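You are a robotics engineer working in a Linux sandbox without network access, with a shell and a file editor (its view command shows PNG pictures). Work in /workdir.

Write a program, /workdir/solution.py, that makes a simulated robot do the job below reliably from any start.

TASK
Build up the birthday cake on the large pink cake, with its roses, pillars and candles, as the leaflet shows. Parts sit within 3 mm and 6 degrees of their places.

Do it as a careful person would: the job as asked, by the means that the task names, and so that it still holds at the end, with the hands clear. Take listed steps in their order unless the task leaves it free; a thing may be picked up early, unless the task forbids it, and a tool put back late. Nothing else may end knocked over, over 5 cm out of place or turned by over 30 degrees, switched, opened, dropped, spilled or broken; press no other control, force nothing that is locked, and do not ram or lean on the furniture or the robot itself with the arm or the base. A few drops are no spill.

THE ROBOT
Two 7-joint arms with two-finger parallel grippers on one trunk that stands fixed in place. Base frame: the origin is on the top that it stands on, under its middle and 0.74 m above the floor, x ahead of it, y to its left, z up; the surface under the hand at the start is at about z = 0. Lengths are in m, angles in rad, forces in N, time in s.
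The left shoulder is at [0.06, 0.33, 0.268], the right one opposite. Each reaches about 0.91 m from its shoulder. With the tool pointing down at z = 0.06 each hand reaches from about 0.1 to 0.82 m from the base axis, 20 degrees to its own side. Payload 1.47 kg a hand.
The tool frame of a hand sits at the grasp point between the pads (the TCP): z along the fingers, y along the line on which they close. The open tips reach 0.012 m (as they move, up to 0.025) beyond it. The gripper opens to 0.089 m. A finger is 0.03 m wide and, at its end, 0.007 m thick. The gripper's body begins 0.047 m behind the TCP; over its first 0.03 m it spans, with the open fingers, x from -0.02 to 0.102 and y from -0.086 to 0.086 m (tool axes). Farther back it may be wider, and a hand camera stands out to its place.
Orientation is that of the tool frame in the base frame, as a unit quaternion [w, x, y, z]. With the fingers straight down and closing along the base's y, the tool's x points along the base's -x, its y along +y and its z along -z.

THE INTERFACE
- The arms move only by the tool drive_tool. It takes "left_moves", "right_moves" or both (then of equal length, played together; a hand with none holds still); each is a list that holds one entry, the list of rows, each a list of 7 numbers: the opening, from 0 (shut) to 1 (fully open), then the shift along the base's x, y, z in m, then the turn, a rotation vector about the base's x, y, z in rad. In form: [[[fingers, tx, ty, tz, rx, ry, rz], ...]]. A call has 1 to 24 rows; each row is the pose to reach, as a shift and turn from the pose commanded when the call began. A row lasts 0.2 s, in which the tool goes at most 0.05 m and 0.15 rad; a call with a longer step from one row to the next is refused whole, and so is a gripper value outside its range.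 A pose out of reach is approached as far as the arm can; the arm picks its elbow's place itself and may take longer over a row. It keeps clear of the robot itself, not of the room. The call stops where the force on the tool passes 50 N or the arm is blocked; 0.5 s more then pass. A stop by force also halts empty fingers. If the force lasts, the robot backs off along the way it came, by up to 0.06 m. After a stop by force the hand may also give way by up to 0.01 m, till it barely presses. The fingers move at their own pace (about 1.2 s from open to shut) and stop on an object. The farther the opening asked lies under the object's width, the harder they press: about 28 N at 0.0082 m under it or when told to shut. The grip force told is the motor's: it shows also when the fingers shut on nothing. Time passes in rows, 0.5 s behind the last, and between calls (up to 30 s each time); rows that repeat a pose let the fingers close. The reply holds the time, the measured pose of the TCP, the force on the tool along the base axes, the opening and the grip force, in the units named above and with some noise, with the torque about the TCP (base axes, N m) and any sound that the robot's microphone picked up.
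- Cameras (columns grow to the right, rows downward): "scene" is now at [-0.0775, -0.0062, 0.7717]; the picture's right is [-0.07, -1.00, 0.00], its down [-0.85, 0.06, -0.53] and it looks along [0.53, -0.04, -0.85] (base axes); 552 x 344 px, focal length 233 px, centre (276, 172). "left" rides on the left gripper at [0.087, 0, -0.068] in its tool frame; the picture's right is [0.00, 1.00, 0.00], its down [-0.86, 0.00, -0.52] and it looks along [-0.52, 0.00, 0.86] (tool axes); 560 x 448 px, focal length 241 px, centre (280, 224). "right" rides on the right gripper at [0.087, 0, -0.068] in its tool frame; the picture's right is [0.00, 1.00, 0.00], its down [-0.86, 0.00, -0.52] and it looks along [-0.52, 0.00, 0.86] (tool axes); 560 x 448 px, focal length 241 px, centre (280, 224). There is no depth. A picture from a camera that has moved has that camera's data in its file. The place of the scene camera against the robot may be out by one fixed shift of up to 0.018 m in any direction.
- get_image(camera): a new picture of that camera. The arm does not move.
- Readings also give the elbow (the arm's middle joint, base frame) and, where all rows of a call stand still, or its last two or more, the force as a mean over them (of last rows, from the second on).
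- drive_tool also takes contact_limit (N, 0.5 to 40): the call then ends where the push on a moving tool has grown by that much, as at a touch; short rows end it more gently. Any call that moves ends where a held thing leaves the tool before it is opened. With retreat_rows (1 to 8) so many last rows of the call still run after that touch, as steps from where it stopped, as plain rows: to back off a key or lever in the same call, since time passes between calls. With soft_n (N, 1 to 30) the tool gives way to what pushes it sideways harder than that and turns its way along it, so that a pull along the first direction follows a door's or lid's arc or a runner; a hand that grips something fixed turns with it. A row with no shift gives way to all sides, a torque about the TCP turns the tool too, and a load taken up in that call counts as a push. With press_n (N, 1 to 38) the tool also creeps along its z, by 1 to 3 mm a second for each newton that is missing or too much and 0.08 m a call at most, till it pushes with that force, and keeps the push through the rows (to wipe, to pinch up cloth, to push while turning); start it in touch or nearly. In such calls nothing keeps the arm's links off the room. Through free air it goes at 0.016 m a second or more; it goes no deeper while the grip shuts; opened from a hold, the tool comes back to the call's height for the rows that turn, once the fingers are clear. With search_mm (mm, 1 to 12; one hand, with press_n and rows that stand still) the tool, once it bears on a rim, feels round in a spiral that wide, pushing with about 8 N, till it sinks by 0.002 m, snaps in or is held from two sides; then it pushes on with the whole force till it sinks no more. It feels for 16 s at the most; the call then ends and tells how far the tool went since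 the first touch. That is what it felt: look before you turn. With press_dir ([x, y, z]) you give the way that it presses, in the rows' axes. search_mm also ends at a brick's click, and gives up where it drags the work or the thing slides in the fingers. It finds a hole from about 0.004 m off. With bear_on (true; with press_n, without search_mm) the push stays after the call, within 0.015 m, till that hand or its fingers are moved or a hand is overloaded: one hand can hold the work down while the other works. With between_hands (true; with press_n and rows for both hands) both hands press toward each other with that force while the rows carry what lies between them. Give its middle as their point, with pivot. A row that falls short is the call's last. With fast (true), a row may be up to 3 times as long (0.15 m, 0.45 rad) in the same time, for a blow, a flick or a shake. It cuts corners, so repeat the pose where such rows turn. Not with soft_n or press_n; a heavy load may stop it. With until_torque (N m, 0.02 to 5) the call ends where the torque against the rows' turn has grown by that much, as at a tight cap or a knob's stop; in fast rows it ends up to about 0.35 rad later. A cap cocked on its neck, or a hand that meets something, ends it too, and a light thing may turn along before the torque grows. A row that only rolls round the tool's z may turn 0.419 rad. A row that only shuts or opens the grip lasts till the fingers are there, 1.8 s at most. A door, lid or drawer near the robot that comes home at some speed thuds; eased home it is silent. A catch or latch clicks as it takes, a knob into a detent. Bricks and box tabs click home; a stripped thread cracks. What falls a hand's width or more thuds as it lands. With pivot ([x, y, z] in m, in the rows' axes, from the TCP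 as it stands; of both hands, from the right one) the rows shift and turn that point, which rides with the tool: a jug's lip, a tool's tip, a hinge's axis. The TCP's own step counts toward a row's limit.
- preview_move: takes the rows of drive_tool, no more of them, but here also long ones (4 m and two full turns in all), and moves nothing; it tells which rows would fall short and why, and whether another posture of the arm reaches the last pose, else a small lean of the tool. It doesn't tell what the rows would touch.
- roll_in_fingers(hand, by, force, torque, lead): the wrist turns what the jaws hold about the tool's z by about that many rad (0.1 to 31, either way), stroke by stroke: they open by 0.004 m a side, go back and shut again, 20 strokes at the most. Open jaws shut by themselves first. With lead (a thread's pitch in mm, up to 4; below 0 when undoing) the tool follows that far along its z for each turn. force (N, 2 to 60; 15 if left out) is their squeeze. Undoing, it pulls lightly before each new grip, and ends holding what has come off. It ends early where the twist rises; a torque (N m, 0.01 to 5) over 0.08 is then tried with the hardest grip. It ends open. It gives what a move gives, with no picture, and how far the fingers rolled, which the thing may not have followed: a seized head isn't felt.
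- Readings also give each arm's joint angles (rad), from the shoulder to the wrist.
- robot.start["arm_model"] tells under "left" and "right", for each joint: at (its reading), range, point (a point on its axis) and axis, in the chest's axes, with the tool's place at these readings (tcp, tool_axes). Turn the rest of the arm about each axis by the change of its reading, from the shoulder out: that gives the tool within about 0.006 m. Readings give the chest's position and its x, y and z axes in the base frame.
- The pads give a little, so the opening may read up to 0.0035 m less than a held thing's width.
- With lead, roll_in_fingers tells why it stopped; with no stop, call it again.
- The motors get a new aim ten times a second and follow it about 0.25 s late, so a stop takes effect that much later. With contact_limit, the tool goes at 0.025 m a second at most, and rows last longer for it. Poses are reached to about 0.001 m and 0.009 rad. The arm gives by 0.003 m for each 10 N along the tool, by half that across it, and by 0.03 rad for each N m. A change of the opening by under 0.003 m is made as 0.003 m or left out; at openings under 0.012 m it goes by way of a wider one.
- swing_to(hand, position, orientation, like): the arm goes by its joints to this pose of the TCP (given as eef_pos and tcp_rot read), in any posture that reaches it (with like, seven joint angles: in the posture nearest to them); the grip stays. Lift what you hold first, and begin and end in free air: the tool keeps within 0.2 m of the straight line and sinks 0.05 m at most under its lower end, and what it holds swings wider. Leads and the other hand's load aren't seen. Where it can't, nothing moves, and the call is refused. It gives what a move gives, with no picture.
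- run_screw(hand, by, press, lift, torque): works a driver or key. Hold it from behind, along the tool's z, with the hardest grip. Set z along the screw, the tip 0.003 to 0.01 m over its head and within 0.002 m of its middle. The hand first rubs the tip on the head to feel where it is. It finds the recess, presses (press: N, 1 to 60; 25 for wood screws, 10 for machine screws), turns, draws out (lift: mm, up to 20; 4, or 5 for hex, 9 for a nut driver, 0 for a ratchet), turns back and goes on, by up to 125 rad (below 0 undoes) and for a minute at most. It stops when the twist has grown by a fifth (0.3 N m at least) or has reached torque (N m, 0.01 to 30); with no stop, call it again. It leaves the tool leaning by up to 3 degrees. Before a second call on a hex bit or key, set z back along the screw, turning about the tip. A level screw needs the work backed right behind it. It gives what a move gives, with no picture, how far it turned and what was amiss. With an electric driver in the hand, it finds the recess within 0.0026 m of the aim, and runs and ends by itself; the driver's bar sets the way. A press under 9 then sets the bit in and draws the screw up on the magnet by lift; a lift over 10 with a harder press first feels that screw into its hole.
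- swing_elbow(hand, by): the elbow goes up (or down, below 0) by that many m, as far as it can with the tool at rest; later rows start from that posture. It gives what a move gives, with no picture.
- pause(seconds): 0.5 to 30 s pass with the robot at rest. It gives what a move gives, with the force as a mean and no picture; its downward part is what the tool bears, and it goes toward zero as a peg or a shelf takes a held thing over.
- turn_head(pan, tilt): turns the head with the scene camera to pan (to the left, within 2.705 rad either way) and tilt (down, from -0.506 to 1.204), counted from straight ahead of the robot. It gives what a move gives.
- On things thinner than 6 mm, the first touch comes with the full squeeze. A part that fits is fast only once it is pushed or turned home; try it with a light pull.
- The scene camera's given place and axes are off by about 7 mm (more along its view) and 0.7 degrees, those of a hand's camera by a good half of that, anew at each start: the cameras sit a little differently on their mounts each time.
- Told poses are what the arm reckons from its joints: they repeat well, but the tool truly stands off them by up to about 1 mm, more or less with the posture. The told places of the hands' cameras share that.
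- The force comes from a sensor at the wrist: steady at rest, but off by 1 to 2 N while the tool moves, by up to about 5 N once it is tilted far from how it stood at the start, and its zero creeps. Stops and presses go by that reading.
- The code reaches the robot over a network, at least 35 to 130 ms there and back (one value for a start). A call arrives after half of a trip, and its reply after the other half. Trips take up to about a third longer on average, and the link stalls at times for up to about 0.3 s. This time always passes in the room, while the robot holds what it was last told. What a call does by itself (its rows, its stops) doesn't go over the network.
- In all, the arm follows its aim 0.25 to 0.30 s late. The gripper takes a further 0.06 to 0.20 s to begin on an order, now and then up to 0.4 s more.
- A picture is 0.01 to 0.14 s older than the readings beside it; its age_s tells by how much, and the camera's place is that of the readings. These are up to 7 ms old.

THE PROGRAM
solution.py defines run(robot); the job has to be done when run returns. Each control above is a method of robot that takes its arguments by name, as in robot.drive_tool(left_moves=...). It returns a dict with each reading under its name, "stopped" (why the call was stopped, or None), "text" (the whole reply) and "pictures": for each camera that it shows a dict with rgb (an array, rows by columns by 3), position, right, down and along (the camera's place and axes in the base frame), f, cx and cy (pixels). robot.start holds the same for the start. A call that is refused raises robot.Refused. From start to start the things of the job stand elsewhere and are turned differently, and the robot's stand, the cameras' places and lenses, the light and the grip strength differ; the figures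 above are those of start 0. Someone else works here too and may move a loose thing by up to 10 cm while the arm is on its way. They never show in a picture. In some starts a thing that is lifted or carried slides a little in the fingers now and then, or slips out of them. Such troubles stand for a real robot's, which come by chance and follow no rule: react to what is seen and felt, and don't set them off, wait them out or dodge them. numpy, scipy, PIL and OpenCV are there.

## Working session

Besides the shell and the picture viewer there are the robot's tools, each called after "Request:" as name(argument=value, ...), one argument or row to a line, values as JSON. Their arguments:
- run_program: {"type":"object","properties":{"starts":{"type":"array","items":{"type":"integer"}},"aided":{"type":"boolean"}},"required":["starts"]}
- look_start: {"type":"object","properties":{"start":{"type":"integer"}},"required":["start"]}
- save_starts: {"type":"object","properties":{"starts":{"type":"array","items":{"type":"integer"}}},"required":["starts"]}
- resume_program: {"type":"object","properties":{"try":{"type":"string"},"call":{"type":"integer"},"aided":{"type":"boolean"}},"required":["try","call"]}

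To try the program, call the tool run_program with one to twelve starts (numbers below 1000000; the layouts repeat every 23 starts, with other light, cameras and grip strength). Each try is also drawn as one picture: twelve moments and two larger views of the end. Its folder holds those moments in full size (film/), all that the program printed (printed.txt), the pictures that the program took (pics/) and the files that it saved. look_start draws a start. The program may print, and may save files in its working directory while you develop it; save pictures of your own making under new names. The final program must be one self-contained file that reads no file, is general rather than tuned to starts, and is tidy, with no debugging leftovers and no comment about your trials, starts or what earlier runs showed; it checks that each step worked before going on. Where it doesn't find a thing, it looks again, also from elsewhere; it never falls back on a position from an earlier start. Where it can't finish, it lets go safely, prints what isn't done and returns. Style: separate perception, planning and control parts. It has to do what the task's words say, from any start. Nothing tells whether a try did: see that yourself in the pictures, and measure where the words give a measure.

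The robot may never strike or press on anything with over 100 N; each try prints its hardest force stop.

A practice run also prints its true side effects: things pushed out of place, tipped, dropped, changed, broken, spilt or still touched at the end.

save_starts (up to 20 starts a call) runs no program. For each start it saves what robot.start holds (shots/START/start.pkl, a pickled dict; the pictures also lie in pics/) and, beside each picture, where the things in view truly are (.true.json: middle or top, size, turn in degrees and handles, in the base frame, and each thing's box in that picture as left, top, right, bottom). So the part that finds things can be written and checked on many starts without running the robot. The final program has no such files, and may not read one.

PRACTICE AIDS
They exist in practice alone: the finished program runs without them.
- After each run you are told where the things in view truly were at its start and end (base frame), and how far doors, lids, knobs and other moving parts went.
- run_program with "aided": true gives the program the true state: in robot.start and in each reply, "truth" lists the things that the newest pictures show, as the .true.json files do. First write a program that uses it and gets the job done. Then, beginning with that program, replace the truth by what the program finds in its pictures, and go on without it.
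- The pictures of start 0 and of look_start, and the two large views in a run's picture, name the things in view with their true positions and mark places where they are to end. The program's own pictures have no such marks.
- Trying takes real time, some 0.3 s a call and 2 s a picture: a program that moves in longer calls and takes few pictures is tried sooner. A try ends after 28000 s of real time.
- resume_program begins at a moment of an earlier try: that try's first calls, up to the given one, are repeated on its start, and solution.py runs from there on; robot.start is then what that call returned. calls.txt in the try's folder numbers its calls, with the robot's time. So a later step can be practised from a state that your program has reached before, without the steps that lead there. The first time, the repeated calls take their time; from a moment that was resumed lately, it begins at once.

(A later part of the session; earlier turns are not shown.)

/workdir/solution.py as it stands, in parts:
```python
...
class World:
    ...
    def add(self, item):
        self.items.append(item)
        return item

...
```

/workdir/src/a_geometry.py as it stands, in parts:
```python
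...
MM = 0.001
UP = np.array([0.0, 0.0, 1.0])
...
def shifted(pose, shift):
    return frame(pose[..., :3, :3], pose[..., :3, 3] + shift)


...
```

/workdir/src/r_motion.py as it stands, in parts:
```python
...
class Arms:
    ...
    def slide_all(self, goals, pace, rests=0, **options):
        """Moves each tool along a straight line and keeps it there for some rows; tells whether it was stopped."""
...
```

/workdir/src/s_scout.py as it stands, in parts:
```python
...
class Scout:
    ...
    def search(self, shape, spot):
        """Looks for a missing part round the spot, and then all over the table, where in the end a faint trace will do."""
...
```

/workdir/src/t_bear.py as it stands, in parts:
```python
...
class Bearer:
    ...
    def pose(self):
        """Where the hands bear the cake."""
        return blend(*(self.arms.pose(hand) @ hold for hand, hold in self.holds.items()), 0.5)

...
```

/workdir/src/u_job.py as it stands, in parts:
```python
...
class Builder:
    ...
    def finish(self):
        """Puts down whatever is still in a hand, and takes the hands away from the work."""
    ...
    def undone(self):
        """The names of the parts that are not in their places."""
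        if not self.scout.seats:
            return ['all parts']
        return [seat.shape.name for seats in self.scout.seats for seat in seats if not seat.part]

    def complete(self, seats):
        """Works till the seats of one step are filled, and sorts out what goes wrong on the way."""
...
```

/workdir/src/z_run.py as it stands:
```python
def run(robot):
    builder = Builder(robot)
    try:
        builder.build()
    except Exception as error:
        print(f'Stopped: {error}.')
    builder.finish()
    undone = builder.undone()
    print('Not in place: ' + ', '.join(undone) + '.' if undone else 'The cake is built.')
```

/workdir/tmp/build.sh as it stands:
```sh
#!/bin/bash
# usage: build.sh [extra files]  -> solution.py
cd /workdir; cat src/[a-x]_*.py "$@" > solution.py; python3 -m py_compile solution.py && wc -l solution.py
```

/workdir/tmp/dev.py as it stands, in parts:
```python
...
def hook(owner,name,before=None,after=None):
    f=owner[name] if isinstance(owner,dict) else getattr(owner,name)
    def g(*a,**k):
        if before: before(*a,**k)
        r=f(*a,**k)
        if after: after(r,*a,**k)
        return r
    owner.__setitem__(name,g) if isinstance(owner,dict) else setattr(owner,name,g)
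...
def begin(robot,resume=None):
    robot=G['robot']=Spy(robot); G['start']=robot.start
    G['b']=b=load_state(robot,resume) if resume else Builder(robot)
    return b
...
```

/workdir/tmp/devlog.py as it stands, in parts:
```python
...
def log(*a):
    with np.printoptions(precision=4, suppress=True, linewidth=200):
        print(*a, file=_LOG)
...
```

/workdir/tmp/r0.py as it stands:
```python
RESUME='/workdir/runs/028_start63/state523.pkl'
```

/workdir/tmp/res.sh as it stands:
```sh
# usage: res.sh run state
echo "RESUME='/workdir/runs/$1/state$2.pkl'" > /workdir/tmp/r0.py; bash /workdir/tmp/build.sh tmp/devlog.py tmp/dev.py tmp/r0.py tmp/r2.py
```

```bash
cd /workdir && cat > tmp/r2.py <<'EOF'
def run(robot):
    b=begin(robot,RESUME); A=b.arms; seen=[]
    def diff(d): A.slide_all({'left':shifted(A.pose('left'),UP*d*MM/2),'right':shifted(A.pose('right'),-UP*d*MM/2)},2*MM,2)
    def second(B):
        seen.append(1)
        if len(seen)==1: log('* INDUCE'); diff(-18)
        if len(seen)==2: log('* INDUCE'); diff(18)
    hook(Bearer,'keep_level',before=second)
    try: b.complete(b.scout.seats[3])
    except Exception: log(traceback.format_exc()); print(traceback.format_exc()[-300:])
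    b.finish(); print(b.undone())
EOF
bash tmp/res.sh 028_start63 523
```

```text
2992 solution.py
```

Request:
resume_program(
  try="028_start63",
  call=523,
  aided=true,
)

```text
start 63: the program ran to its end; ended at 879 s after 65 calls; force stops 0; side effects: none; picture: runs/033_start63/film.png
truly, at the start (base frame, m): large pink cake middle [0.465, -0.033, 0.049], turned 136.0 degrees; spiked cake pillar middle [0.685, -0.357, 0.021], turned -1.0 degrees; spiked cake pillar middle [0.653, -0.301, 0.021], turned 58.0 degrees; spiked cake pillar middle [0.689, -0.258, 0.021], turned -136.0 degrees; spiked cake pillar middle [0.626, -0.268, 0.021], turned 88.0 degrees; red sugar rose middle [0.659, -0.409, 0.029], turned 71.0 degrees; yellow sugar rose middle [0.587, -0.34, 0.029], turned -159.0 degrees; red sugar rose middle [0.658, -0.005, 0.019], turned 109.0 degrees; yellow sugar rose middle [0.66, -0.073, 0.029], turned 53.0 degrees; red sugar rose middle [0.747, -0.313, 0.029], turned -111.0 degrees; yellow sugar rose middle [0.503, -0.219, 0.029], turned -70.0 degrees; separator plate middle [0.602, -0.165, 0.03], turned 136.0 degrees; small white cake middle [0.215, 0.125, 0.066], turned 136.0 degrees; gold candle holder middle [0.328, 0.093, 0.027], turned 61.0 degrees; blue twist candle middle [0.39, 0.199, 0.039], turned 136.0 degrees; gold candle holder middle [0.271, -0.066, 0.017], turned 92.0 degrees
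truly, at the end (base frame, m): large pink cake middle [0.465, -0.033, 0.049], turned 136.0 degrees; spiked cake pillar middle [0.465, -0.073, 0.101], turned -96.0 degrees; red sugar rose middle [0.446, -0.106, 0.086], turned 129.0 degrees; yellow sugar rose middle [0.518, -0.086, 0.086], turned 54.0 degrees; red sugar rose middle [0.537, -0.012, 0.086], turned -18.0 degrees; yellow sugar rose middle [0.483, 0.039, 0.086], turned -42.0 degrees; red sugar rose middle [0.411, 0.018, 0.086], turned -8.0 degrees; yellow sugar rose middle [0.393, -0.054, 0.086], turned -75.0 degrees; small white cake middle [0.465, -0.033, 0.17], turned 132.0 degrees; gold candle holder middle [0.328, 0.093, 0.027], turned 61.0 degrees; blue twist candle middle [0.39, 0.199, 0.039], turned 136.0 degrees; gold candle holder middle [0.271, -0.066, 0.017], turned 92.0 degrees; blue twist candle middle [0.354, 0.233, 0.039], turned 136.0 degrees; gold candle holder middle [0.255, 0.226, 0.027], turned 142.0 degrees; blue twist candle middle [0.318, 0.268, 0.039], turned 136.0 degrees; gold candle holder middle [0.207, 0.311, 0.017], turned 128.0 degrees
['holder', 'holder', 'holder', 'holder', 'candle', 'candle', 'candle', 'candle']
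```

```bash
cd /workdir && grep -n "^\*\|drive_tool\|pause" runs/033_start63/log.txt | sed 's/ q=\[[^]]*\]//g' | cut -c1-260 | sed -n 8,80p
```

```text
17:* motion [-0.2  0.3 -0. ] -0.9 fit 0.47
18:* locate small cake at [0.215 0.125 0.065] err [-0.  -0.1 -0.5] tilt 0/0
19:* cradle ['l b-24 t24 w86 c3.2', 'r b-36 t36 w86 c3.1']
20:   #536 drive_tool rt=39 cpu=3.7 t=800.9  left n=1 d=[0. 0. 0.] p=[0.2369, 0.1189, 0.2141] F=[-0.46, -1.75, 0.65] w=0.0858
21:   #537 drive_tool rt=41 cpu=0.0 t=802.8  right n=1 d=[0. 0. 0.] p=[0.4776, -0.1817, 0.2284] F=[0.12, -1.82, 0.12] w=0.0858
27:   #543 drive_tool rt=61 cpu=0.0 t=816.6 contact_limit=5 left n=5 d=[ -6.4 -10.2 -27. ] p=[0.2619, 0.1944, 0.0539] F=[0.36, -1.09, 0.16] w=0.0858 right n=5 d=[  1.1  17.5 -24.3] p=[0.2084, 0.0356, 0.0526] F=[-0.44, -0.38, 0.49] w=0.0858
28:   #544 drive_tool rt=65 cpu=0.0 t=819.4 contact_limit=5 left n=11 d=[ -5.7  -8.2 -23.2] p=[0.2567, 0.1861, 0.0306] F=[-0.11, -1.38, 0.11] w=0.0858 right n=11 d=[  1.5  14.5 -20.6] p=[0.2103, 0.0495, 0.0317] F=[-0.72, -0.15, 0.68] w=0.0858
29:   #545 pause rt=66 cpu=0.0 t=820.5 seconds=0.5
30:* weight -0.9 [-0.17 -1.42  0.19] [-0.74 -0.16  0.71]
31:   #546 drive_tool rt=79 cpu=0.0 t=823.7 contact_limit=14 left n=13 d=[-4.5 -9.  -0. ] p=[0.2524, 0.1782, 0.0303] F=[1.95, 4.84, -0.13] w=0.0869 right n=13 d=[ 2.1 10.2  0.3] p=[0.2109, 0.0577, 0.0304] F=[-2.59, -6.53, 0.46] w=0.0866
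32:   #547 pause rt=84 cpu=0.0 t=824.8 seconds=0.5
35:   #550 drive_tool rt=93 cpu=0.1 t=827.3  left n=8 d=[-0.4 -0.  13.9] p=[0.252, 0.1773, 0.0439] F=[1.7, 1.4, -1.5] w=0.0866 right n=8 d=[-0.3 -0.  13.7] p=[0.2113, 0.0589, 0.0447] F=[-1.9, -2.9, -1.0] w=0.0866
36:   #551 pause rt=95 cpu=0.0 t=828.4 seconds=0.5
37:* weight 3.28 [ 1.82  1.22 -1.46] [-1.96 -2.85 -0.92] at [0.215 0.125 0.08 ] err [1.3 1.  1.5] tilt 0/1
39:* MOVED small white cake [0.215 0.125 0.066] [0.214 0.124 0.078] 1 None
41:* LEAN 1.5 fit 0.66 base [-1.  -0.8 -1.3] at [0.215 0.125 0.078] err [0.9 0.7 0.2] tilt 1/1
42:   #554 drive_tool rt=106 cpu=0.2 t=832.0  left n=9 d=[-5.000e-01 -1.000e-01  1.523e+02] p=[0.2521, 0.1793, 0.1974] F=[3.2, 4.4, -1.1] w=0.0807 right n=9 d=[-3.000e-01 -1.000e-01  1.523e+02] p=[0.2097, 0.0575, 0.1963] F=[-3.1, -6.0, 0.6] w=0.0866
43:* INDUCE
44:   #555 drive_tool rt=110 cpu=0.0 t=834.0  left n=7 d=[ 0.  0. -9.] p=[0.2506, 0.1775, 0.1872] F=[0.44, 1.6, -1.54] w=0.0855 right n=7 d=[0. 0. 9.] p=[0.2116, 0.0588, 0.2062] F=[-0.94, -3.11, -0.76] w=0.0869
45:   #556 pause rt=112 cpu=0.0 t=835.1 seconds=0.5
47:* MOVED small white cake [0.214 0.124 0.078] [0.214 0.128 0.231] 11 None
49:* LEAN 9.1 fit 0.47 base [-0.7  3.8 -3. ] at [0.217 0.132 0.229] err [ 2.6  4.3 -2.1] tilt 9/11
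50:* NOTE lvl
51:   #559 drive_tool rt=119 cpu=0.2 t=837.5  left n=6 d=[0.9 1.2 9.8] p=[0.2515, 0.179, 0.197] F=[1.3, 3.6, -1.7] w=0.0858 right n=6 d=[-0.  -0.  -9.1] p=[0.211, 0.0588, 0.1976] F=[-2.0, -4.6, -0.2] w=0.0855
52:   #560 pause rt=121 cpu=0.0 t=838.5 seconds=0.5
54:* MOVED small white cake [0.214 0.128 0.231] [0.212 0.125 0.23 ] 3 None
56:* LEAN 0.9 fit 0.5 base [-1.  -0.3 -0.4] at [0.213 0.128 0.229] err [ 1.5  3.2 -1. ] tilt 1/3
57:   #563 drive_tool rt=131 cpu=0.2 t=842.7  left n=16 d=[ 249.8 -161.4    2.4] p=[0.503, 0.0188, 0.1989] F=[1.2, 1.9, -1.2] w=0.0858 right n=16 d=[ 253.1 -162.4    2.5] p=[0.4651, -0.1042, 0.2] F=[-1.4, -3.6, -0.9] w=0.0855
58:* INDUCE
59:   #564 drive_tool rt=135 cpu=0.0 t=844.7  left n=7 d=[0. 0. 9.] p=[0.5027, 0.0185, 0.2081] F=[1.0, 1.68, -1.24] w=0.0858 right n=7 d=[ 0.  0. -9.] p=[0.465, -0.104, 0.1911] F=[-1.67, -2.89, -0.56] w=0.0855
60:   #565 pause rt=137 cpu=0.0 t=845.8 seconds=0.5
62:* MOVED small white cake [0.212 0.125 0.23 ] [ 0.462 -0.041  0.232] 10 None
64:* LEAN 9.2 fit 0.55 base [-3.5 -1.9  0.2] at [ 0.464 -0.04   0.232] err [ 1.7  1.3 -0.1] tilt 9/10
65:* NOTE lvl
66:   #568 drive_tool rt=145 cpu=0.2 t=848.1  left n=7 d=[ 0.  -0.1 -7.7] p=[0.5028, 0.0181, 0.2007] F=[1.4, 1.9, -1.2] w=0.0858 right n=7 d=[ 0.2 -1.3 11.1] p=[0.4658, -0.1051, 0.2018] F=[-1.6, -3.2, -0.9] w=0.0855
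67:   #569 pause rt=147 cpu=0.0 t=849.2 seconds=0.5
69:* MOVED small white cake [ 0.462 -0.041  0.232] [ 0.462 -0.037  0.232] 1 None
71:* LEAN 0.6 fit 0.51 base [ 0.9  0.9 -0.5] at [ 0.464 -0.034  0.232] err [ 1.9  2.8 -0.3] tilt 1/1
72:   #572 drive_tool rt=154 cpu=0.2 t=851.6  left n=7 d=[  3.1   1.2 -30.9] p=[0.5056, 0.0199, 0.1703] F=[1.0, 2.4, -1.5] w=0.0855 right n=7 d=[  1.3   1.7 -30.9] p=[0.466, -0.1033, 0.1715] F=[-1.8, -3.9, -0.4] w=0.0855
73:   #573 pause rt=157 cpu=0.0 t=852.7 seconds=0.5
74:* weight 2.84 [ 0.82  2.19 -1.42] [-1.78 -3.68 -0.52] at [ 0.465 -0.033  0.201] err [0.7 1.7 0.4] tilt 0/1
75:   #574 drive_tool rt=163 cpu=0.0 t=855.7 contact_limit=5 left n=12 d=[  0.   0. -13.] p=[0.5051, 0.0196, 0.1564] F=[1.2, 1.6, -1.2] w=0.0858 right n=12 d=[  0.  -0. -13.] p=[0.4663, -0.1027, 0.1576] F=[-1.6, -2.7, -0.7] w=0.0855
76:   #575 pause rt=168 cpu=0.0 t=856.8 seconds=0.5
77:* weight 2.62 [ 1.24  1.32 -1.06] [-1.48 -2.42 -0.66] at [ 0.465 -0.033  0.188] err [0.7 2.  0.9] tilt 0/1
78:   #576 drive_tool rt=187 cpu=0.0 t=861.2 contact_limit=5 left n=21 d=[  0.    0.  -19.6] p=[0.5071, 0.0209, 0.1414] F=[1.7, 2.8, -0.1] w=0.0866 right n=21 d=[  0.    0.  -19.6] p=[0.4666, -0.1041, 0.1424] F=[-2.4, -4.3, 1.2] w=0.0866 STOPPED stopped in row
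79:   #577 drive_tool rt=193 cpu=0.0 t=862.8  left n=10 d=[ 0.5  8.2 -3.2] p=[0.5049, 0.0229, 0.139] F=[1.7, -1.3, 0.8] w=0.0855 right n=10 d=[-6.3 -4.6 -3.3] p=[0.4626, -0.1053, 0.1407] F=[-0.5, -0.2, 1.8] w=0.0858 STOPPED stopped in row 6 (right hand): the h
80:   #578 drive_tool rt=201 cpu=0.0 t=865.0  left n=8 d=[ 2.7  6.2 -0.8] p=[0.5076, 0.0291, 0.138] F=[0.0, -1.0, -0.1] w=0.0851 right n=8 d=[-2.3 -3.4 -1.6] p=[0.4604, -0.1084, 0.1392] F=[-0.3, -0.4, 0.6] w=0.0851
81:   #579 drive_tool rt=205 cpu=0.0 t=867.2  left n=7 d=[12.2 18.5 50.6] p=[0.52, 0.0474, 0.189] F=[-0.3, -0.9, 0.7] w=0.0855 right n=7 d=[ -2.6 -32.6  44.4] p=[0.4582, -0.1409, 0.1835] F=[-0.8, -0.1, 0.9] w=0.0851
83:   #581 pause rt=207 cpu=0.0 t=869.7 seconds=0.5
85:* MOVED small white cake [ 0.462 -0.037  0.232] [ 0.465 -0.033  0.17 ] 0 None
87:   #584 pause rt=211 cpu=0.0 t=872.6 seconds=0.5
89:* motion [-1.   0.7 -0.3] -3.9 fit 0.48
90:* locate small cake at [ 0.464 -0.033  0.169] err [-0.6  0.  -1. ] tilt 0/0
91:* NOTE SMALL
```

```bash
cd /workdir && cp -r src tmp/src_bak6 && bash tmp/build.sh src/z_run.py && (python3 -m pyflakes solution.py 2>&1 | head; true) && python3 - <<'EOF'
import ast,re,collections
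s=open('/workdir/solution.py').read()
t=ast.parse(s)
names=set()
for n in ast.walk(t):
    if isinstance(n,(ast.FunctionDef,ast.ClassDef)): names.add(n.name)
for n in t.body:
    if isinstance(n,ast.Assign):
        for x in ast.walk(n):
            if isinstance(x,ast.Name) and isinstance(x.ctx,ast.Store): names.add(x.id)
c=collections.Counter(re.findall(r'\w+',s))
print('unused',[n for n in names if c[n]<2])
print('maxlen',max(map(len,s.splitlines())))
print([l for l in s.splitlines() if re.search(r'\bopen\(|print\(|truth|trial|start \d|debug',l)])
EOF
cat src/a_geometry.py | sed -n 1,40p; cat src/s_scout.py
```

```text
2877 solution.py
python3.13: No module named pyflakes
unused ['run']
maxlen 143
["        print(f'Stopped: {error}.')", "    print('Not in place: ' + ', '.join(undone) + '.' if undone else 'The cake is built.')"]
"""Builds the two-tier birthday cake that the leaflet shows.

The order is the leaflet's: roses, pillars, separator plate, small cake, holders, candles.
The file has five parts: geometry, models, perception, planning and control.
Lengths are in metres and angles in radians. A pose is a 4 x 4 matrix in the base frame.
"""
import collections
import contextlib
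import copy
import functools
import itertools

import cv2
import numpy as np
from scipy import ndimage, optimize
from scipy.spatial.transform import Rotation

# ======================================================================================
# Geometry
# ======================================================================================

MM = 0.001
UP = np.array([0.0, 0.0, 1.0])


def norm(vectors):
    return np.sqrt(np.einsum('...i,...i', vectors, vectors))


def unit(vectors):
    vectors = np.asarray(vectors, float)
    return vectors / np.maximum(norm(vectors), 1e-12)[..., None]


def wrap(angle, period=2 * np.pi):
    return (angle + period / 2) % period - period / 2


def direction(azimuth, elevation=0.0):
    azimuth, elevation = np.broadcast_arrays(azimuth, elevation)
# ======================================================================================
# Control: looking
# ======================================================================================

PARTS = {PLATE: 1, ROSES['red']: 3, ROSES['yellow']: 3, CANDLE: 4, PILLAR: 4, HOLDER: 4}
NO_FIT, FAINT_FIT, CLEAR_FIT, MARKS_FIT = 0.08, 0.17, 0.28, 0.2
SEARCHED_HALF = np.array([0.56, 0.30])


class Scout:
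    """Takes the cameras to where they can see, and keeps the world up to date."""

    def __init__(self, arms):
        self.arms, self.planner, self.world = arms, arms.planner, arms.planner.world
        self.random = self.planner.random
        self.mat = self.board = self.cake = self.small = None
        self.seats, self.phantoms = [], []

    def look_at(self, hands, points, blockers, earlier, ranges, elevations, rival=None):
        """A picture of the points; the other arm stays put if its balls are given as the rival."""
        arms, eyes = self.arms, [view.eye for view in earlier]
        options = [option for hand in hands
                   for option in self.planner.viewpoints(hand, arms.mounts[hand], points, blockers, eyes, ranges, elevations,
                                                         arms.joints(hand), arms.body(hand), rival)]
        return arms.picture(arms.go_to_any(options, rival is None))

    def sweep(self, centre, half, heights):
        """Yields pictures, without end, that together show a patch of the table from many sides."""
        points = self.cells(centre, half - 0.03, [MAT_TOP], half.min() / 7).reshape(-1, 3)
        points = points[np.min([norm((points - arm.shoulder)[:, :2]) for arm in self.planner.arms.values()], 0) > 0.1]
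        tall = [solid for item in self.world.items if item.summit > 0.07 and item not in UNSEEN for solid in item.solids]
        coverage = Coverage(self.planner, self.arms.mounts, points, heights, tall)
        while True:
            options = [coverage.next_views(hand, self.arms.joints(hand), self.arms.body(hand)) for hand in HANDS]
            view = self.arms.picture(self.arms.go_to_any(sum(options, [])))
            coverage.note(view.pose)
            yield view

    def cells(self, centre, half, heights, step):
        """A grid (x, y, z, 3) of points round a place, lined up with the mat."""
        sides = [np.arange(-extent, extent, step) for extent in half]
        points = transform(frame(self.mat[:3, :3], centre * [1, 1, 0]), grid(*sides, heights))
        return points.reshape(*map(len, sides), len(heights), 3)

    def survey(self):
        """Finds everything on the table, and where the cameras sit on the hands."""
        self.world.reset()
        self.find_table()
        if Box(self.mat, MAT_HALF).distance(UNSEEN[1].centre) < 0.07:
            self.world.items.remove(UNSEEN[1])
        sweep = self.sweep(self.mat[:3, 3], SEARCHED_HALF, (0.34, 0.45))
        views = list(itertools.islice(sweep, 10))
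        views += self.calibrate(views, sweep)
        self.find_furniture(views)
        for _ in range(3):
            cells = self.cells(self.board[:3, 3], SEARCHED_HALF, np.arange(1, 14) * 5 * MM, 5 * MM)
            if not sum(self.add_parts(shape, views, cells) for shape in PARTS):
                return
            views += itertools.islice(sweep, 3)

    def find_table(self):
        """Finds the grey mat with the head, which looks round if it does not show."""
        self.mat, fit = find_mat(View(self.arms.robot.start['pictures']['scene']))
        for pan in (0.0, 0.4, -0.4):
            if fit > 0.3:
                return
            self.arms.park()
            self.arms.robot.turn_head(pan=pan, tilt=1.0)
            self.mat, fit = find_mat(self.arms.picture(None))
        raise Setback('the board was not found')

    def calibrate(self, views, sweep):
        """Finds the large cake and the cameras' mounts, and returns the pictures taken for that."""
        recent, taken = views, []
        for _ in range(3):
            top = find_pink_disc([view.past() for view in recent], self.mat)
            if top is not None:
                fresh = []
                for hand, side in itertools.product(HANDS, (-1, 0, 1)):
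                    with contextlib.suppress(NoWay):
                        fresh.append(self.look_down(hand, top, side))
                pose, mounts, agreeing = calibrate([view.past() for view in recent + fresh], top)
                taken += fresh
                if agreeing > 0.75:
                    break
            recent = list(itertools.islice(sweep, 6))
            taken += recent
        else:
            raise Setback('the large cake was not found')
        self.arms.mounts.update(mounts)
        for view in views + taken:
            view.pose = view.tool @ mounts[view.hand]
        if not first_hole_is_red([view.past() for view in fresh or recent], pose):
            pose = pose @ frame(about(2, np.pi))
        self.cake = self.world.add(Thing(BIG_CAKE, pose))
        return taken

    def look_down(self, hand, target, side):
        """A picture from above and to one side, with the picture's right turned that way."""
        azimuth = azimuth_of(target - self.planner.arms[hand].shoulder) + 1.7 * side
        offsets = grid(*[np.arange(-2, 3) * 0.02] * 2, [0, 0.04, 0.1, 0.16])
        eyes = target + direction(azimuth) * (0.12 if side else 0.03) + UP * 0.25 + offsets
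        poses = camera_poses(self.arms.mounts[hand], target, eyes)
        costs = 8 * norm(offsets)[:, None, None] + 2 * angle_between(poses[..., :3, 0], direction(azimuth))
        options = self.planner.choose(hand, poses.reshape(-1, 4, 4), costs.ravel(), self.arms.joints(hand), self.arms.body(hand))
        return self.arms.picture(self.arms.go_to_any(options))

    def find_furniture(self, views):
        """Finds the board, the leaflet and the small cake, and with that frees the arms to go low."""
        seen = [view.past(self.cake.solids) for view in views]
        self.board, fit = find_board(seen, self.mat)
        if fit < 0.12:
            raise Setback('the racks were not found')
        for hand in HANDS:
            self.arms.casts[hand] = colour_cast([view for view in seen if view.hand == hand], self.board).astype(np.float32)
        for view in views:
            view.tints -= self.arms.casts[view.hand]
        self.world.items.insert(0, board_at(self.board))
        self.add_leaflet(seen)
        stand = transform(self.board, STAND_PLACE[None])[0] * [1, 1, 0] + UP * (STAND_TOP + SMALL_CAKE.length)
        pose, fit = match_holes(seen, SMALL_CAKE, upright(stand), 0.02, np.radians(np.arange(90)))
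        self.small = self.world.add(Thing(SMALL_CAKE, pose))
        self.seats = seats_of(self.cake, self.small)
        self.world.items[:] = [item for item in self.world.items if item not in UNSEEN]

    def add_leaflet(self, views):
        """Finds the leaflet roughly, and then exactly with a look at each of its sides."""
        sheet, fit = find_leaflet(views, self.board, self.random)
        if fit < 0.1:
            return
        for side in (-1, 1):
            edge = transform(sheet, SHEET_HALF * grid([0], [side], [-0.6, 0, 0.6]) + [0.02, 0, 0])
            with contextlib.suppress(NoWay):
                view = self.look_at(HANDS, edge, leaflet_at(sheet).solids, [], [0.3, 0.36, 0.42], [1.0, 1.25, 0.75, 1.5])
                views = views + [view.past(self.cake.solids)]
        sheet, fit = find_leaflet(views, self.board, self.random)
        if fit > 0.15:
            self.world.add(leaflet_at(sheet))

    def add_parts(self, shape, views, cells, least=FAINT_FIT):
        """Adds those parts of a shape that the world lacks and the views show; returns how many it still lacks.

        Places where a close look has already shown nothing are doubted.
        """
        lacking = self.lacking(shape)
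        found = find_parts(shape, views, cells, self.world, lacking, self.random) if lacking else []
        found = sorted(((fit - 0.1 * self.doubts(thing), thing) for fit, thing in found), key=lambda entry: -entry[0])[:lacking]
        return lacking - len([self.world.add(thing) for fit, thing in found if fit > least])

    def doubts(self, thing):
        """How often a close look has shown no such part in that place."""
        return sum(phantom.shape is thing.shape and phantom.distance(thing.middle) < 5 * MM for phantom in self.phantoms)

    def lacking(self, shape):
        return PARTS[shape] - sum(thing.shape is shape for thing in self.world.things())

    def placed(self):
        return [seat for step in self.seats for seat in step if seat.part]

    def loose(self, shape):
        placed = [seat.part for seat in self.placed()]
        return [thing for thing in self.world.things() if thing.shape is shape and thing not in placed]

    def forget(self, thing):
        """Gives up a part that is not where it was thought to be."""
        self.world.items.remove(thing)
        raise Lost(thing.shape, thing.middle)

    def inspect(self, thing):
        """Looks at a loose part from two sides, or more if it shows poorly, and corrects its pose; returns the views."""
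        shape, views, fit = thing.shape, [], 0.0
        points = thing.top + np.outer(np.linspace(0, 0.7 * shape.length, 4), thing.axis) + UP * min(shape.radius, 5 * MM)
        cells = self.cells(thing.middle, np.full(2, 0.02 + shape.radius), thing.middle[2] + np.arange(-5, 6) * 4 * MM, 4 * MM)
        while len(views) < 2 or (len(views) < 4 and -NO_FIT < fit < CLEAR_FIT):
            views.append(self.look_at(HANDS, points, self.world.solids([thing]), views, 0.14 + 1.2 * shape.radius + np.array([0, 0.04, 0.09]),
                                      [0.85 if len(views) < 2 else 0.55, 0.65, 1.1, 1.35]))
            if len(views) > 1:
                found = find_parts(shape, views, cells, self.world.without(thing), 0, self.random, [thing.middle])
                fit, seen = found[0] if found else (-1.0, None)
        if fit < (NO_FIT if self.doubts(thing) else FAINT_FIT):
            self.phantoms.append(thing)
            self.forget(thing)
        thing.place(seen.pose)
        return views

    def check(self, thing, views):
        """Corrects a loose part's pose with the help of the last view. It has to show there, unless it has been found anew."""
        views, platforms = [view.past(self.world.solids([thing])) for view in views], self.world.platforms(thing.middle, 0.08)
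        fit = Fitter(thing.shape, views[-1:], self.random, platforms).refine(thing.pose, 1.5 * MM, 0.05, 0.02, rounds=5)[2]
        if fit < NO_FIT and views[-1].sees(thing.middle, thing.shape.radius) and not self.doubts(thing):
            self.phantoms.append(thing)
            self.forget(thing)
        fitter = Fitter(thing.shape, views, self.random, platforms)
        level, plumb = abs(thing.axis[2]) < 1e-6, abs(thing.axis[2]) > 1 - 1e-6
        thing.place(fitter.refine(thing.pose, 1.2 * MM, 0 if plumb else (0 if level else 0.06, 0.06), 0.02)[0])

    def search(self, shape, spot):
        """Looks for a missing part round the spot, and then all over the table, where in the end a faint trace will do."""
        heights = np.arange(1, max(thing.summit for thing in self.world.things()) / 5 / MM + 6) * 5 * MM
        near = spot, np.full(2, 0.17), (0.24, 0.36), [(3, 0.25), (2, 0.25)]
        far = self.board[:3, 3], SEARCHED_HALF + 0.1, (0.3, 0.45), [(8, 0.25), (4, FAINT_FIT), (4, 0.0)]
        for centre, half, eye_heights, rounds in (near, far):
            sweep, views = self.sweep(centre, half, eye_heights), []
            for count, least in rounds:
                views += itertools.islice(sweep, count)
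                if not self.add_parts(shape, views, self.cells(centre, half, heights, 5 * MM), least):
                    return

    def landmarks(self, cake, focus, hidden=None):
        """The marks by which a cake is found; one of its holes may be hidden by a part that is not yet noted there."""
        filled = [seat for seat in self.placed() if seat.host is cake and seat.hole is not None]
        holes = sorted(set(range(len(cake.shape.holes))) - {seat.hole for seat in filled} - {hidden})
        return Landmarks(cake, holes, [seat.part for seat in filled], focus)

    def move(self, thing, motion):
        """Notes that a thing has moved, with all that it carries."""
        thing.place(motion @ thing.pose)
        for seat in self.placed():
            if seat.host is thing:
                self.move(seat.part, motion)

    def register(self, views, seat, held=(), hidden=None):
        """Corrects the place of the seat's cake and the views so that both agree about the seat; returns the views."""
        marks, solids, views = self.landmarks(seat.host, seat.mouth, hidden), self.world.solids() + list(held), list(views)
        found = {i: marks.offset(view.past(solids, 11 * MM)) for i, view in enumerate(views) if unit(view.eye - seat.mouth)[2] > 0.33}
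        offsets = {i: offset for i, (offset, fit, _) in found.items() if fit > MARKS_FIT}
        if not offsets:
            if any(fit < MARKS_FIT / 2 and shown > 0.8 for _, fit, shown in found.values()):
                raise Lost(seat.host.shape, seat.host.top)
            return views
        shift = common_shift([views[i] for i in offsets], np.array(list(offsets.values())), seat.mouth)
        self.move(seat.host, frame(origin=shift))
        for i, offset in offsets.items():
            sight = unit(seat.mouth - views[i].eye)
            views[i] = views[i].moved(shift - sight * (shift @ sight) - offset)
        return views

    def views_round(self, thing, ranges, elevations):
        """Two pictures of a thing's top from different sides."""
        points, views = thing.top + UP * MM + 0.6 * thing.shape.radii[0] * circle(4), []
        for _ in range(2):
            views.append(self.look_at(HANDS, points, self.world.solids([thing]), views, ranges, elevations))
        return views

    def locate(self, cake, span, rise=0.0):
        """Corrects a cake's pose by its marks; it may be off by that much sideways and upward."""
        views = self.views_round(cake, 1.5 * cake.shape.radius + np.array([0.06, 0.1, 0.15]), [0.85, 1.05, 0.7])
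        marks = self.landmarks(cake, cake.top)
        views = [view.past(self.world.solids([cake, *marks.parts])) for view in views]
        motion, fit = marks.motion(views, span, np.pi / 4, rise, self.random)
        if fit < MARKS_FIT:
            raise Lost(cake.shape, cake.top)
        self.move(cake, motion)

    def search_cake(self, shape):
        """Looks for a cake that is not where it was."""
        if shape is SMALL_CAKE:
            return self.locate(self.small, 40 * MM)
        views = itertools.islice(self.sweep(self.cake.top, np.full(2, 0.2), (0.36, 0.45)), 4)
        top = find_pink_disc([view.past() for view in views], self.mat)
        if top is not None:
            self.move(self.cake, frame(origin=(top - self.cake.top) * [1, 1, 0]))
        return self.locate(self.cake, 20 * MM)

    def check_spike(self, seat):
        """Makes sure that the large cake still bears the plate's spike under the small cake's seat."""
        plate = next(other.part for other in self.placed() if other.shape is PLATE)
        self.register(self.views_round(plate, [0.22, 0.26, 0.3], [0.7, 0.9]), seat)

    def gauge(self, part, seat):
        """How far a part that has been left in a seat is from home."""
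        cameras = {hand: self.arms.pose(hand) @ self.arms.mounts[hand] for hand in HANDS}
        views = [self.arms.picture(hand) for hand, camera in cameras.items()
                 if norm(seat.mouth - camera[:3, 3]) < 0.3 and angle_between(seat.mouth - camera[:3, 3], camera[:3, 2]) < 0.75]
        for attempt in range(3):
            if attempt or not views:
                views = [self.look_at(HANDS, part.top[None] + UP * MM, self.world.solids([part]), views, [0.16, 0.2, 0.25], [0.6, 0.8])]
            views = self.register(views, seat, hidden=seat.hole)
            height, fit = height_over_seat([view.past(self.world.solids([part])) for view in views], seat)
            if fit > FAINT_FIT:
                return height
        return self.forget(part)

    def review(self, seats):
        """Looks over filled seats; one whose part does not show in it counts as free again."""
        views = []
        while seats and len(views) < 4:
            tops = np.array([seat.part.top + UP * MM for seat in seats])
            views.append(self.look_at(HANDS, tops, self.world.solids(), views, [0.2, 0.25, 0.3], [0.75, 0.6, 0.95]))
            found = [height_over_seat([views[-1].past(self.world.solids([seat.part]))], seat) for seat in seats]
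            seats = [seat for seat, (height, fit) in zip(seats, found) if fit < FAINT_FIT or height > 4 * MM]
        for seat in seats:
            seat.part = None

    def watch(self, hand, thing, seat, track, sides):
        """Pictures of a thing held over its seat: one from its hand, and some from the other.

        `track` lists the postures that the hand is about to take.
        """
        ends = thing.top + np.outer(thing.shape.length - np.array([0, 5, 12, 22]) * MM, thing.axis)
        points = np.vstack([seat.mouth + UP * MM + 3 * MM * circle(3), ends])
        if thing.shape is PLATE:
            points = transform(thing.pose, FEET * [1.3, 1.3, 0.8])
        ranges = np.array([0.14, 0.17, 0.21, 0.27]) + (0.04 if thing.shape is PLATE else 0)
        return self.look_across(hand, points, [self.arms.picture(hand)], ranges, [0.6, 0.45, 0.8], track, sides)

    def look_across(self, hand, points, views, ranges, elevations, track, sides):
        """Adds to the views some from the other hand, as far as it finds room beside this one."""
        arms, views = self.arms, list(views)
        blockers = self.world.solids() + self.planner.arms[hand].solids(arms.joints(hand), arms.pose(hand), arms.opening(hand))
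        rival = self.planner.occupied(hand, np.vstack([*track, arms.joints(hand)]), arms.body(hand))
        for _ in range(sides):
            with contextlib.suppress(NoWay):
                views.append(self.look_at([OTHER[hand]], points, blockers, views, ranges, elevations, rival))
        return views

    def find_feet(self, hand, hold):
        """Holds the plate up, where the other hand can see its feet from the side; returns the hold turned to match them."""
        arms, outward = self.arms, np.array([1, np.sign(self.planner.arms[hand].shoulder[1]), 1])
        for middle in np.array([[0.48, 0.08, 0.31], [0.52, 0.0, 0.36], [0.45, 0.16, 0.4]]) * outward:
            offsets = grid(*[[-0.04, 0, 0.04]] * 2, [0, 0.04])
            tools = upright(middle + offsets)[:, None] @ spins(12) @ inverse(hold)
            costs = 10 * norm(offsets)[:, None] - tools[..., 1, 0] * outward[1]
            arms.go_to_any(self.planner.choose(hand, tools.reshape(-1, 4, 4), costs.ravel(), arms.joints(hand), arms.body(hand)))
            plate = arms.pose(hand) @ hold
            views = self.look_across(hand, transform(plate, FEET + UP * 4 * MM), [], [0.18, 0.21, 0.25], [-0.03, -0.1], [], 2)
            if views:
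                pose, fit = turn_to_feet([view.past() for view in views], plate)
                if fit > FAINT_FIT:
                    return hold @ inverse(plate) @ pose
        raise Setback("the plate's feet do not show")
```

```bash
cd /workdir && cp solution.py tmp/final_v2.py && cat tmp/t80.py tmp/t81.py tmp/t82.py
```

```text
import numpy as np
D={
20:((465,-38,134),(466,-39,136),[(465,-78),(466,2),(505,-39)],[(538,-20),(517,-92),(413,16),(444,-110),(485,34)],[(496,-38),(467,-9),(467,-69)]),
21:((462,-34,136),(462,-35,136),[(501,-34),(461,5)],[(534,-14),(390,-55),(408,18),(515,-86),(443,-107),(481,38)],[(463,-64),(493,-34),(461,-5),(431,-35),(462,-6)]),
22:((489,-4,-42),(489,-4,139),[(529,-2),(449,-6),(488,36)],[(418,-27),(474,-78),(504,69),(434,46),(545,-55),(561,19)],[(487,25),(491,-33),(519,-2),(459,-6)]),
46:((456,-16,134),(457,-16,133),[(416,-15),(457,24),(497,-17)],[(435,-88),(478,56),(405,39),(383,-33),(529,2),(508,-70)],[(487,-16),(455,-45),(457,14)]),
55:((463,-32,135),(464,-31,134),[(463,8),(503,-32)],[(410,21),(482,41),(444,-104),(516,-85),(536,-12),(391,-51)],[(493,-32),(493,-31),(465,-1),(464,-61),(433,-31)]),
60:((455,-1,49),(455,-1,139),[(452,39),(495,3)],[(430,70),(382,13),(407,-57),(504,56),(529,-14)],[(453,29),(486,2),(425,-3),(458,-31),(452,29)]),
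70:((463,-21,134),(463,-21,133),[(464,19),(503,-22),(463,-62)],[(411,33),(390,-39),(536,-3),(515,-75),(443,-93),(484,51)],[(462,-51),(464,9),(492,-23),(432,-21),(433,-20)]),
74:((466,-41,135),(465,-41,135),[(465,-1),(506,-41),(465,-81)],[(446,-114),(519,-94),(538,-22),(485,32),(412,12),(394,-60)],[(495,-41),(465,-11),(435,-41),(465,-71)]),
79:((488,-34,133),(489,-34,131),[(486,-74),(528,-35),(490,7)],[(465,-105),(414,-49),(437,22),(538,-88),(560,-17),(510,39)],[(518,-36),(519,-35),(490,-4),(487,-64),(458,-33)]),
88:((498,161,88),(498,161,89),[(527,188),(470,190)],[(561,121),(564,196),(434,200),(501,236)],[(520,181),(519,138)]),
95:((463,-32,135),(463,-32,134),[(463,9),(504,-32)],[(444,-104),(483,41),(410,21),(391,-51),(535,-12)],[(434,-32),(494,-32),(463,-2),(464,-62)]),
100:((463,-32,135),(464,-32,133),[(503,-32),(463,8),(463,-72)],[(410,21),(391,-51),(536,-13),(516,-84),(444,-104),(483,41)],[(434,-32),(495,-32),(463,-62),(435,-32),(495,-33)])}
for s,(b,sm,pi,ro,ca) in D.items():
    c=np.array(b[:2])
    def e(P,r,n,f):
        a=np.radians(b[2]+f+360*np.arange(n)/n); N=c+r*np.c_[np.cos(a),np.sin(a)]
        return max(np.linalg.norm(N-p,axis=1).min() for p in P)
    print(s,'rose %.1f pillar %.1f small %.1f (%d deg) holder/candle %.1f'%(e(ro,75,12,0),e(pi,40,4,45),np.linalg.norm(c-sm[:2]),(sm[2]-b[2]+45)%90-45,e(ca,30,4,45)))
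import numpy as np,glob,json,sys
from PIL import Image,ImageDraw
C={20:(465,-38),21:(462,-34),22:(489,-4),46:(456,-16),55:(463,-32),60:(455,-1),70:(463,-21),74:(466,-41),79:(488,-34),88:(498,161),95:(463,-32),100:(463,-32)}
keys=[int(a) for a in sys.argv[1:]]
W=330;H=400
M=Image.new('RGB',(W*6,H*len(keys)//2))
for i,s in enumerate(keys):
    c=np.array([*C[s],160])/1000
    js=sorted(glob.glob(f'runs/027_start{s}/pics/*.json'),key=lambda p:int(p.split('/')[-1].split('_')[0]))[::-1]
    picked=[]
    for p in js[:8]:
        j=json.load(open(p)); R=np.array([j['right'],j['down'],j['along']]); e=np.array(j['position'])
        az=np.arctan2(*(e-c)[1::-1])
        P=np.array([c+[x,y,z] for x in(-.07,.07) for y in(-.07,.07) for z in(-.09,.11)]); q=(P-e)@R.T; uv=q[:,:2]/q[:,2:]*j['f']+[j['cx'],j['cy']]
        picked.append((p,uv,az))
    sel=[picked[0]]
    while len(sel)<3: sel.append(max(picked,key=lambda x:min(abs(np.angle(np.exp(1j*(x[2]-y[2])))) for y in sel)))
    for k,(p,uv,az) in enumerate(sel):
        lo=np.maximum(uv.min(0),0); hi=np.minimum(uv.max(0),[560,448]); im=Image.open(p[:-4]+'png').crop((*lo.astype(int),*hi.astype(int)))
        f=min(W/im.width,H/im.height); im=im.resize((int(im.width*f),int(im.height*f)),Image.LANCZOS); ImageDraw.Draw(im).text((3,3),f'{s} {p.split("/")[-1][:-5]}',fill='yellow')
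        M.paste(im,(W*(3*(i%2)+k),H*(i//2)))
M.save('tmp/m.png')
import sys,re
for s in sys.argv[2:]:
    L=[l.split() for l in open(f'runs/{sys.argv[1]}_start{s}/calls.txt')]
    t=''.join({'d':'d','s':'s','p':'.','g':'I','t':'T'}[l[3][0]] for l in L)
    runs=[(m.start()+1,float(L[m.start()][1]),m.group().count('I')) for m in re.finditer(r'[s.I]+',t) if m.group().count('I')>=7]
    print(s,'long looking spells (call,time,pictures):',runs)
```

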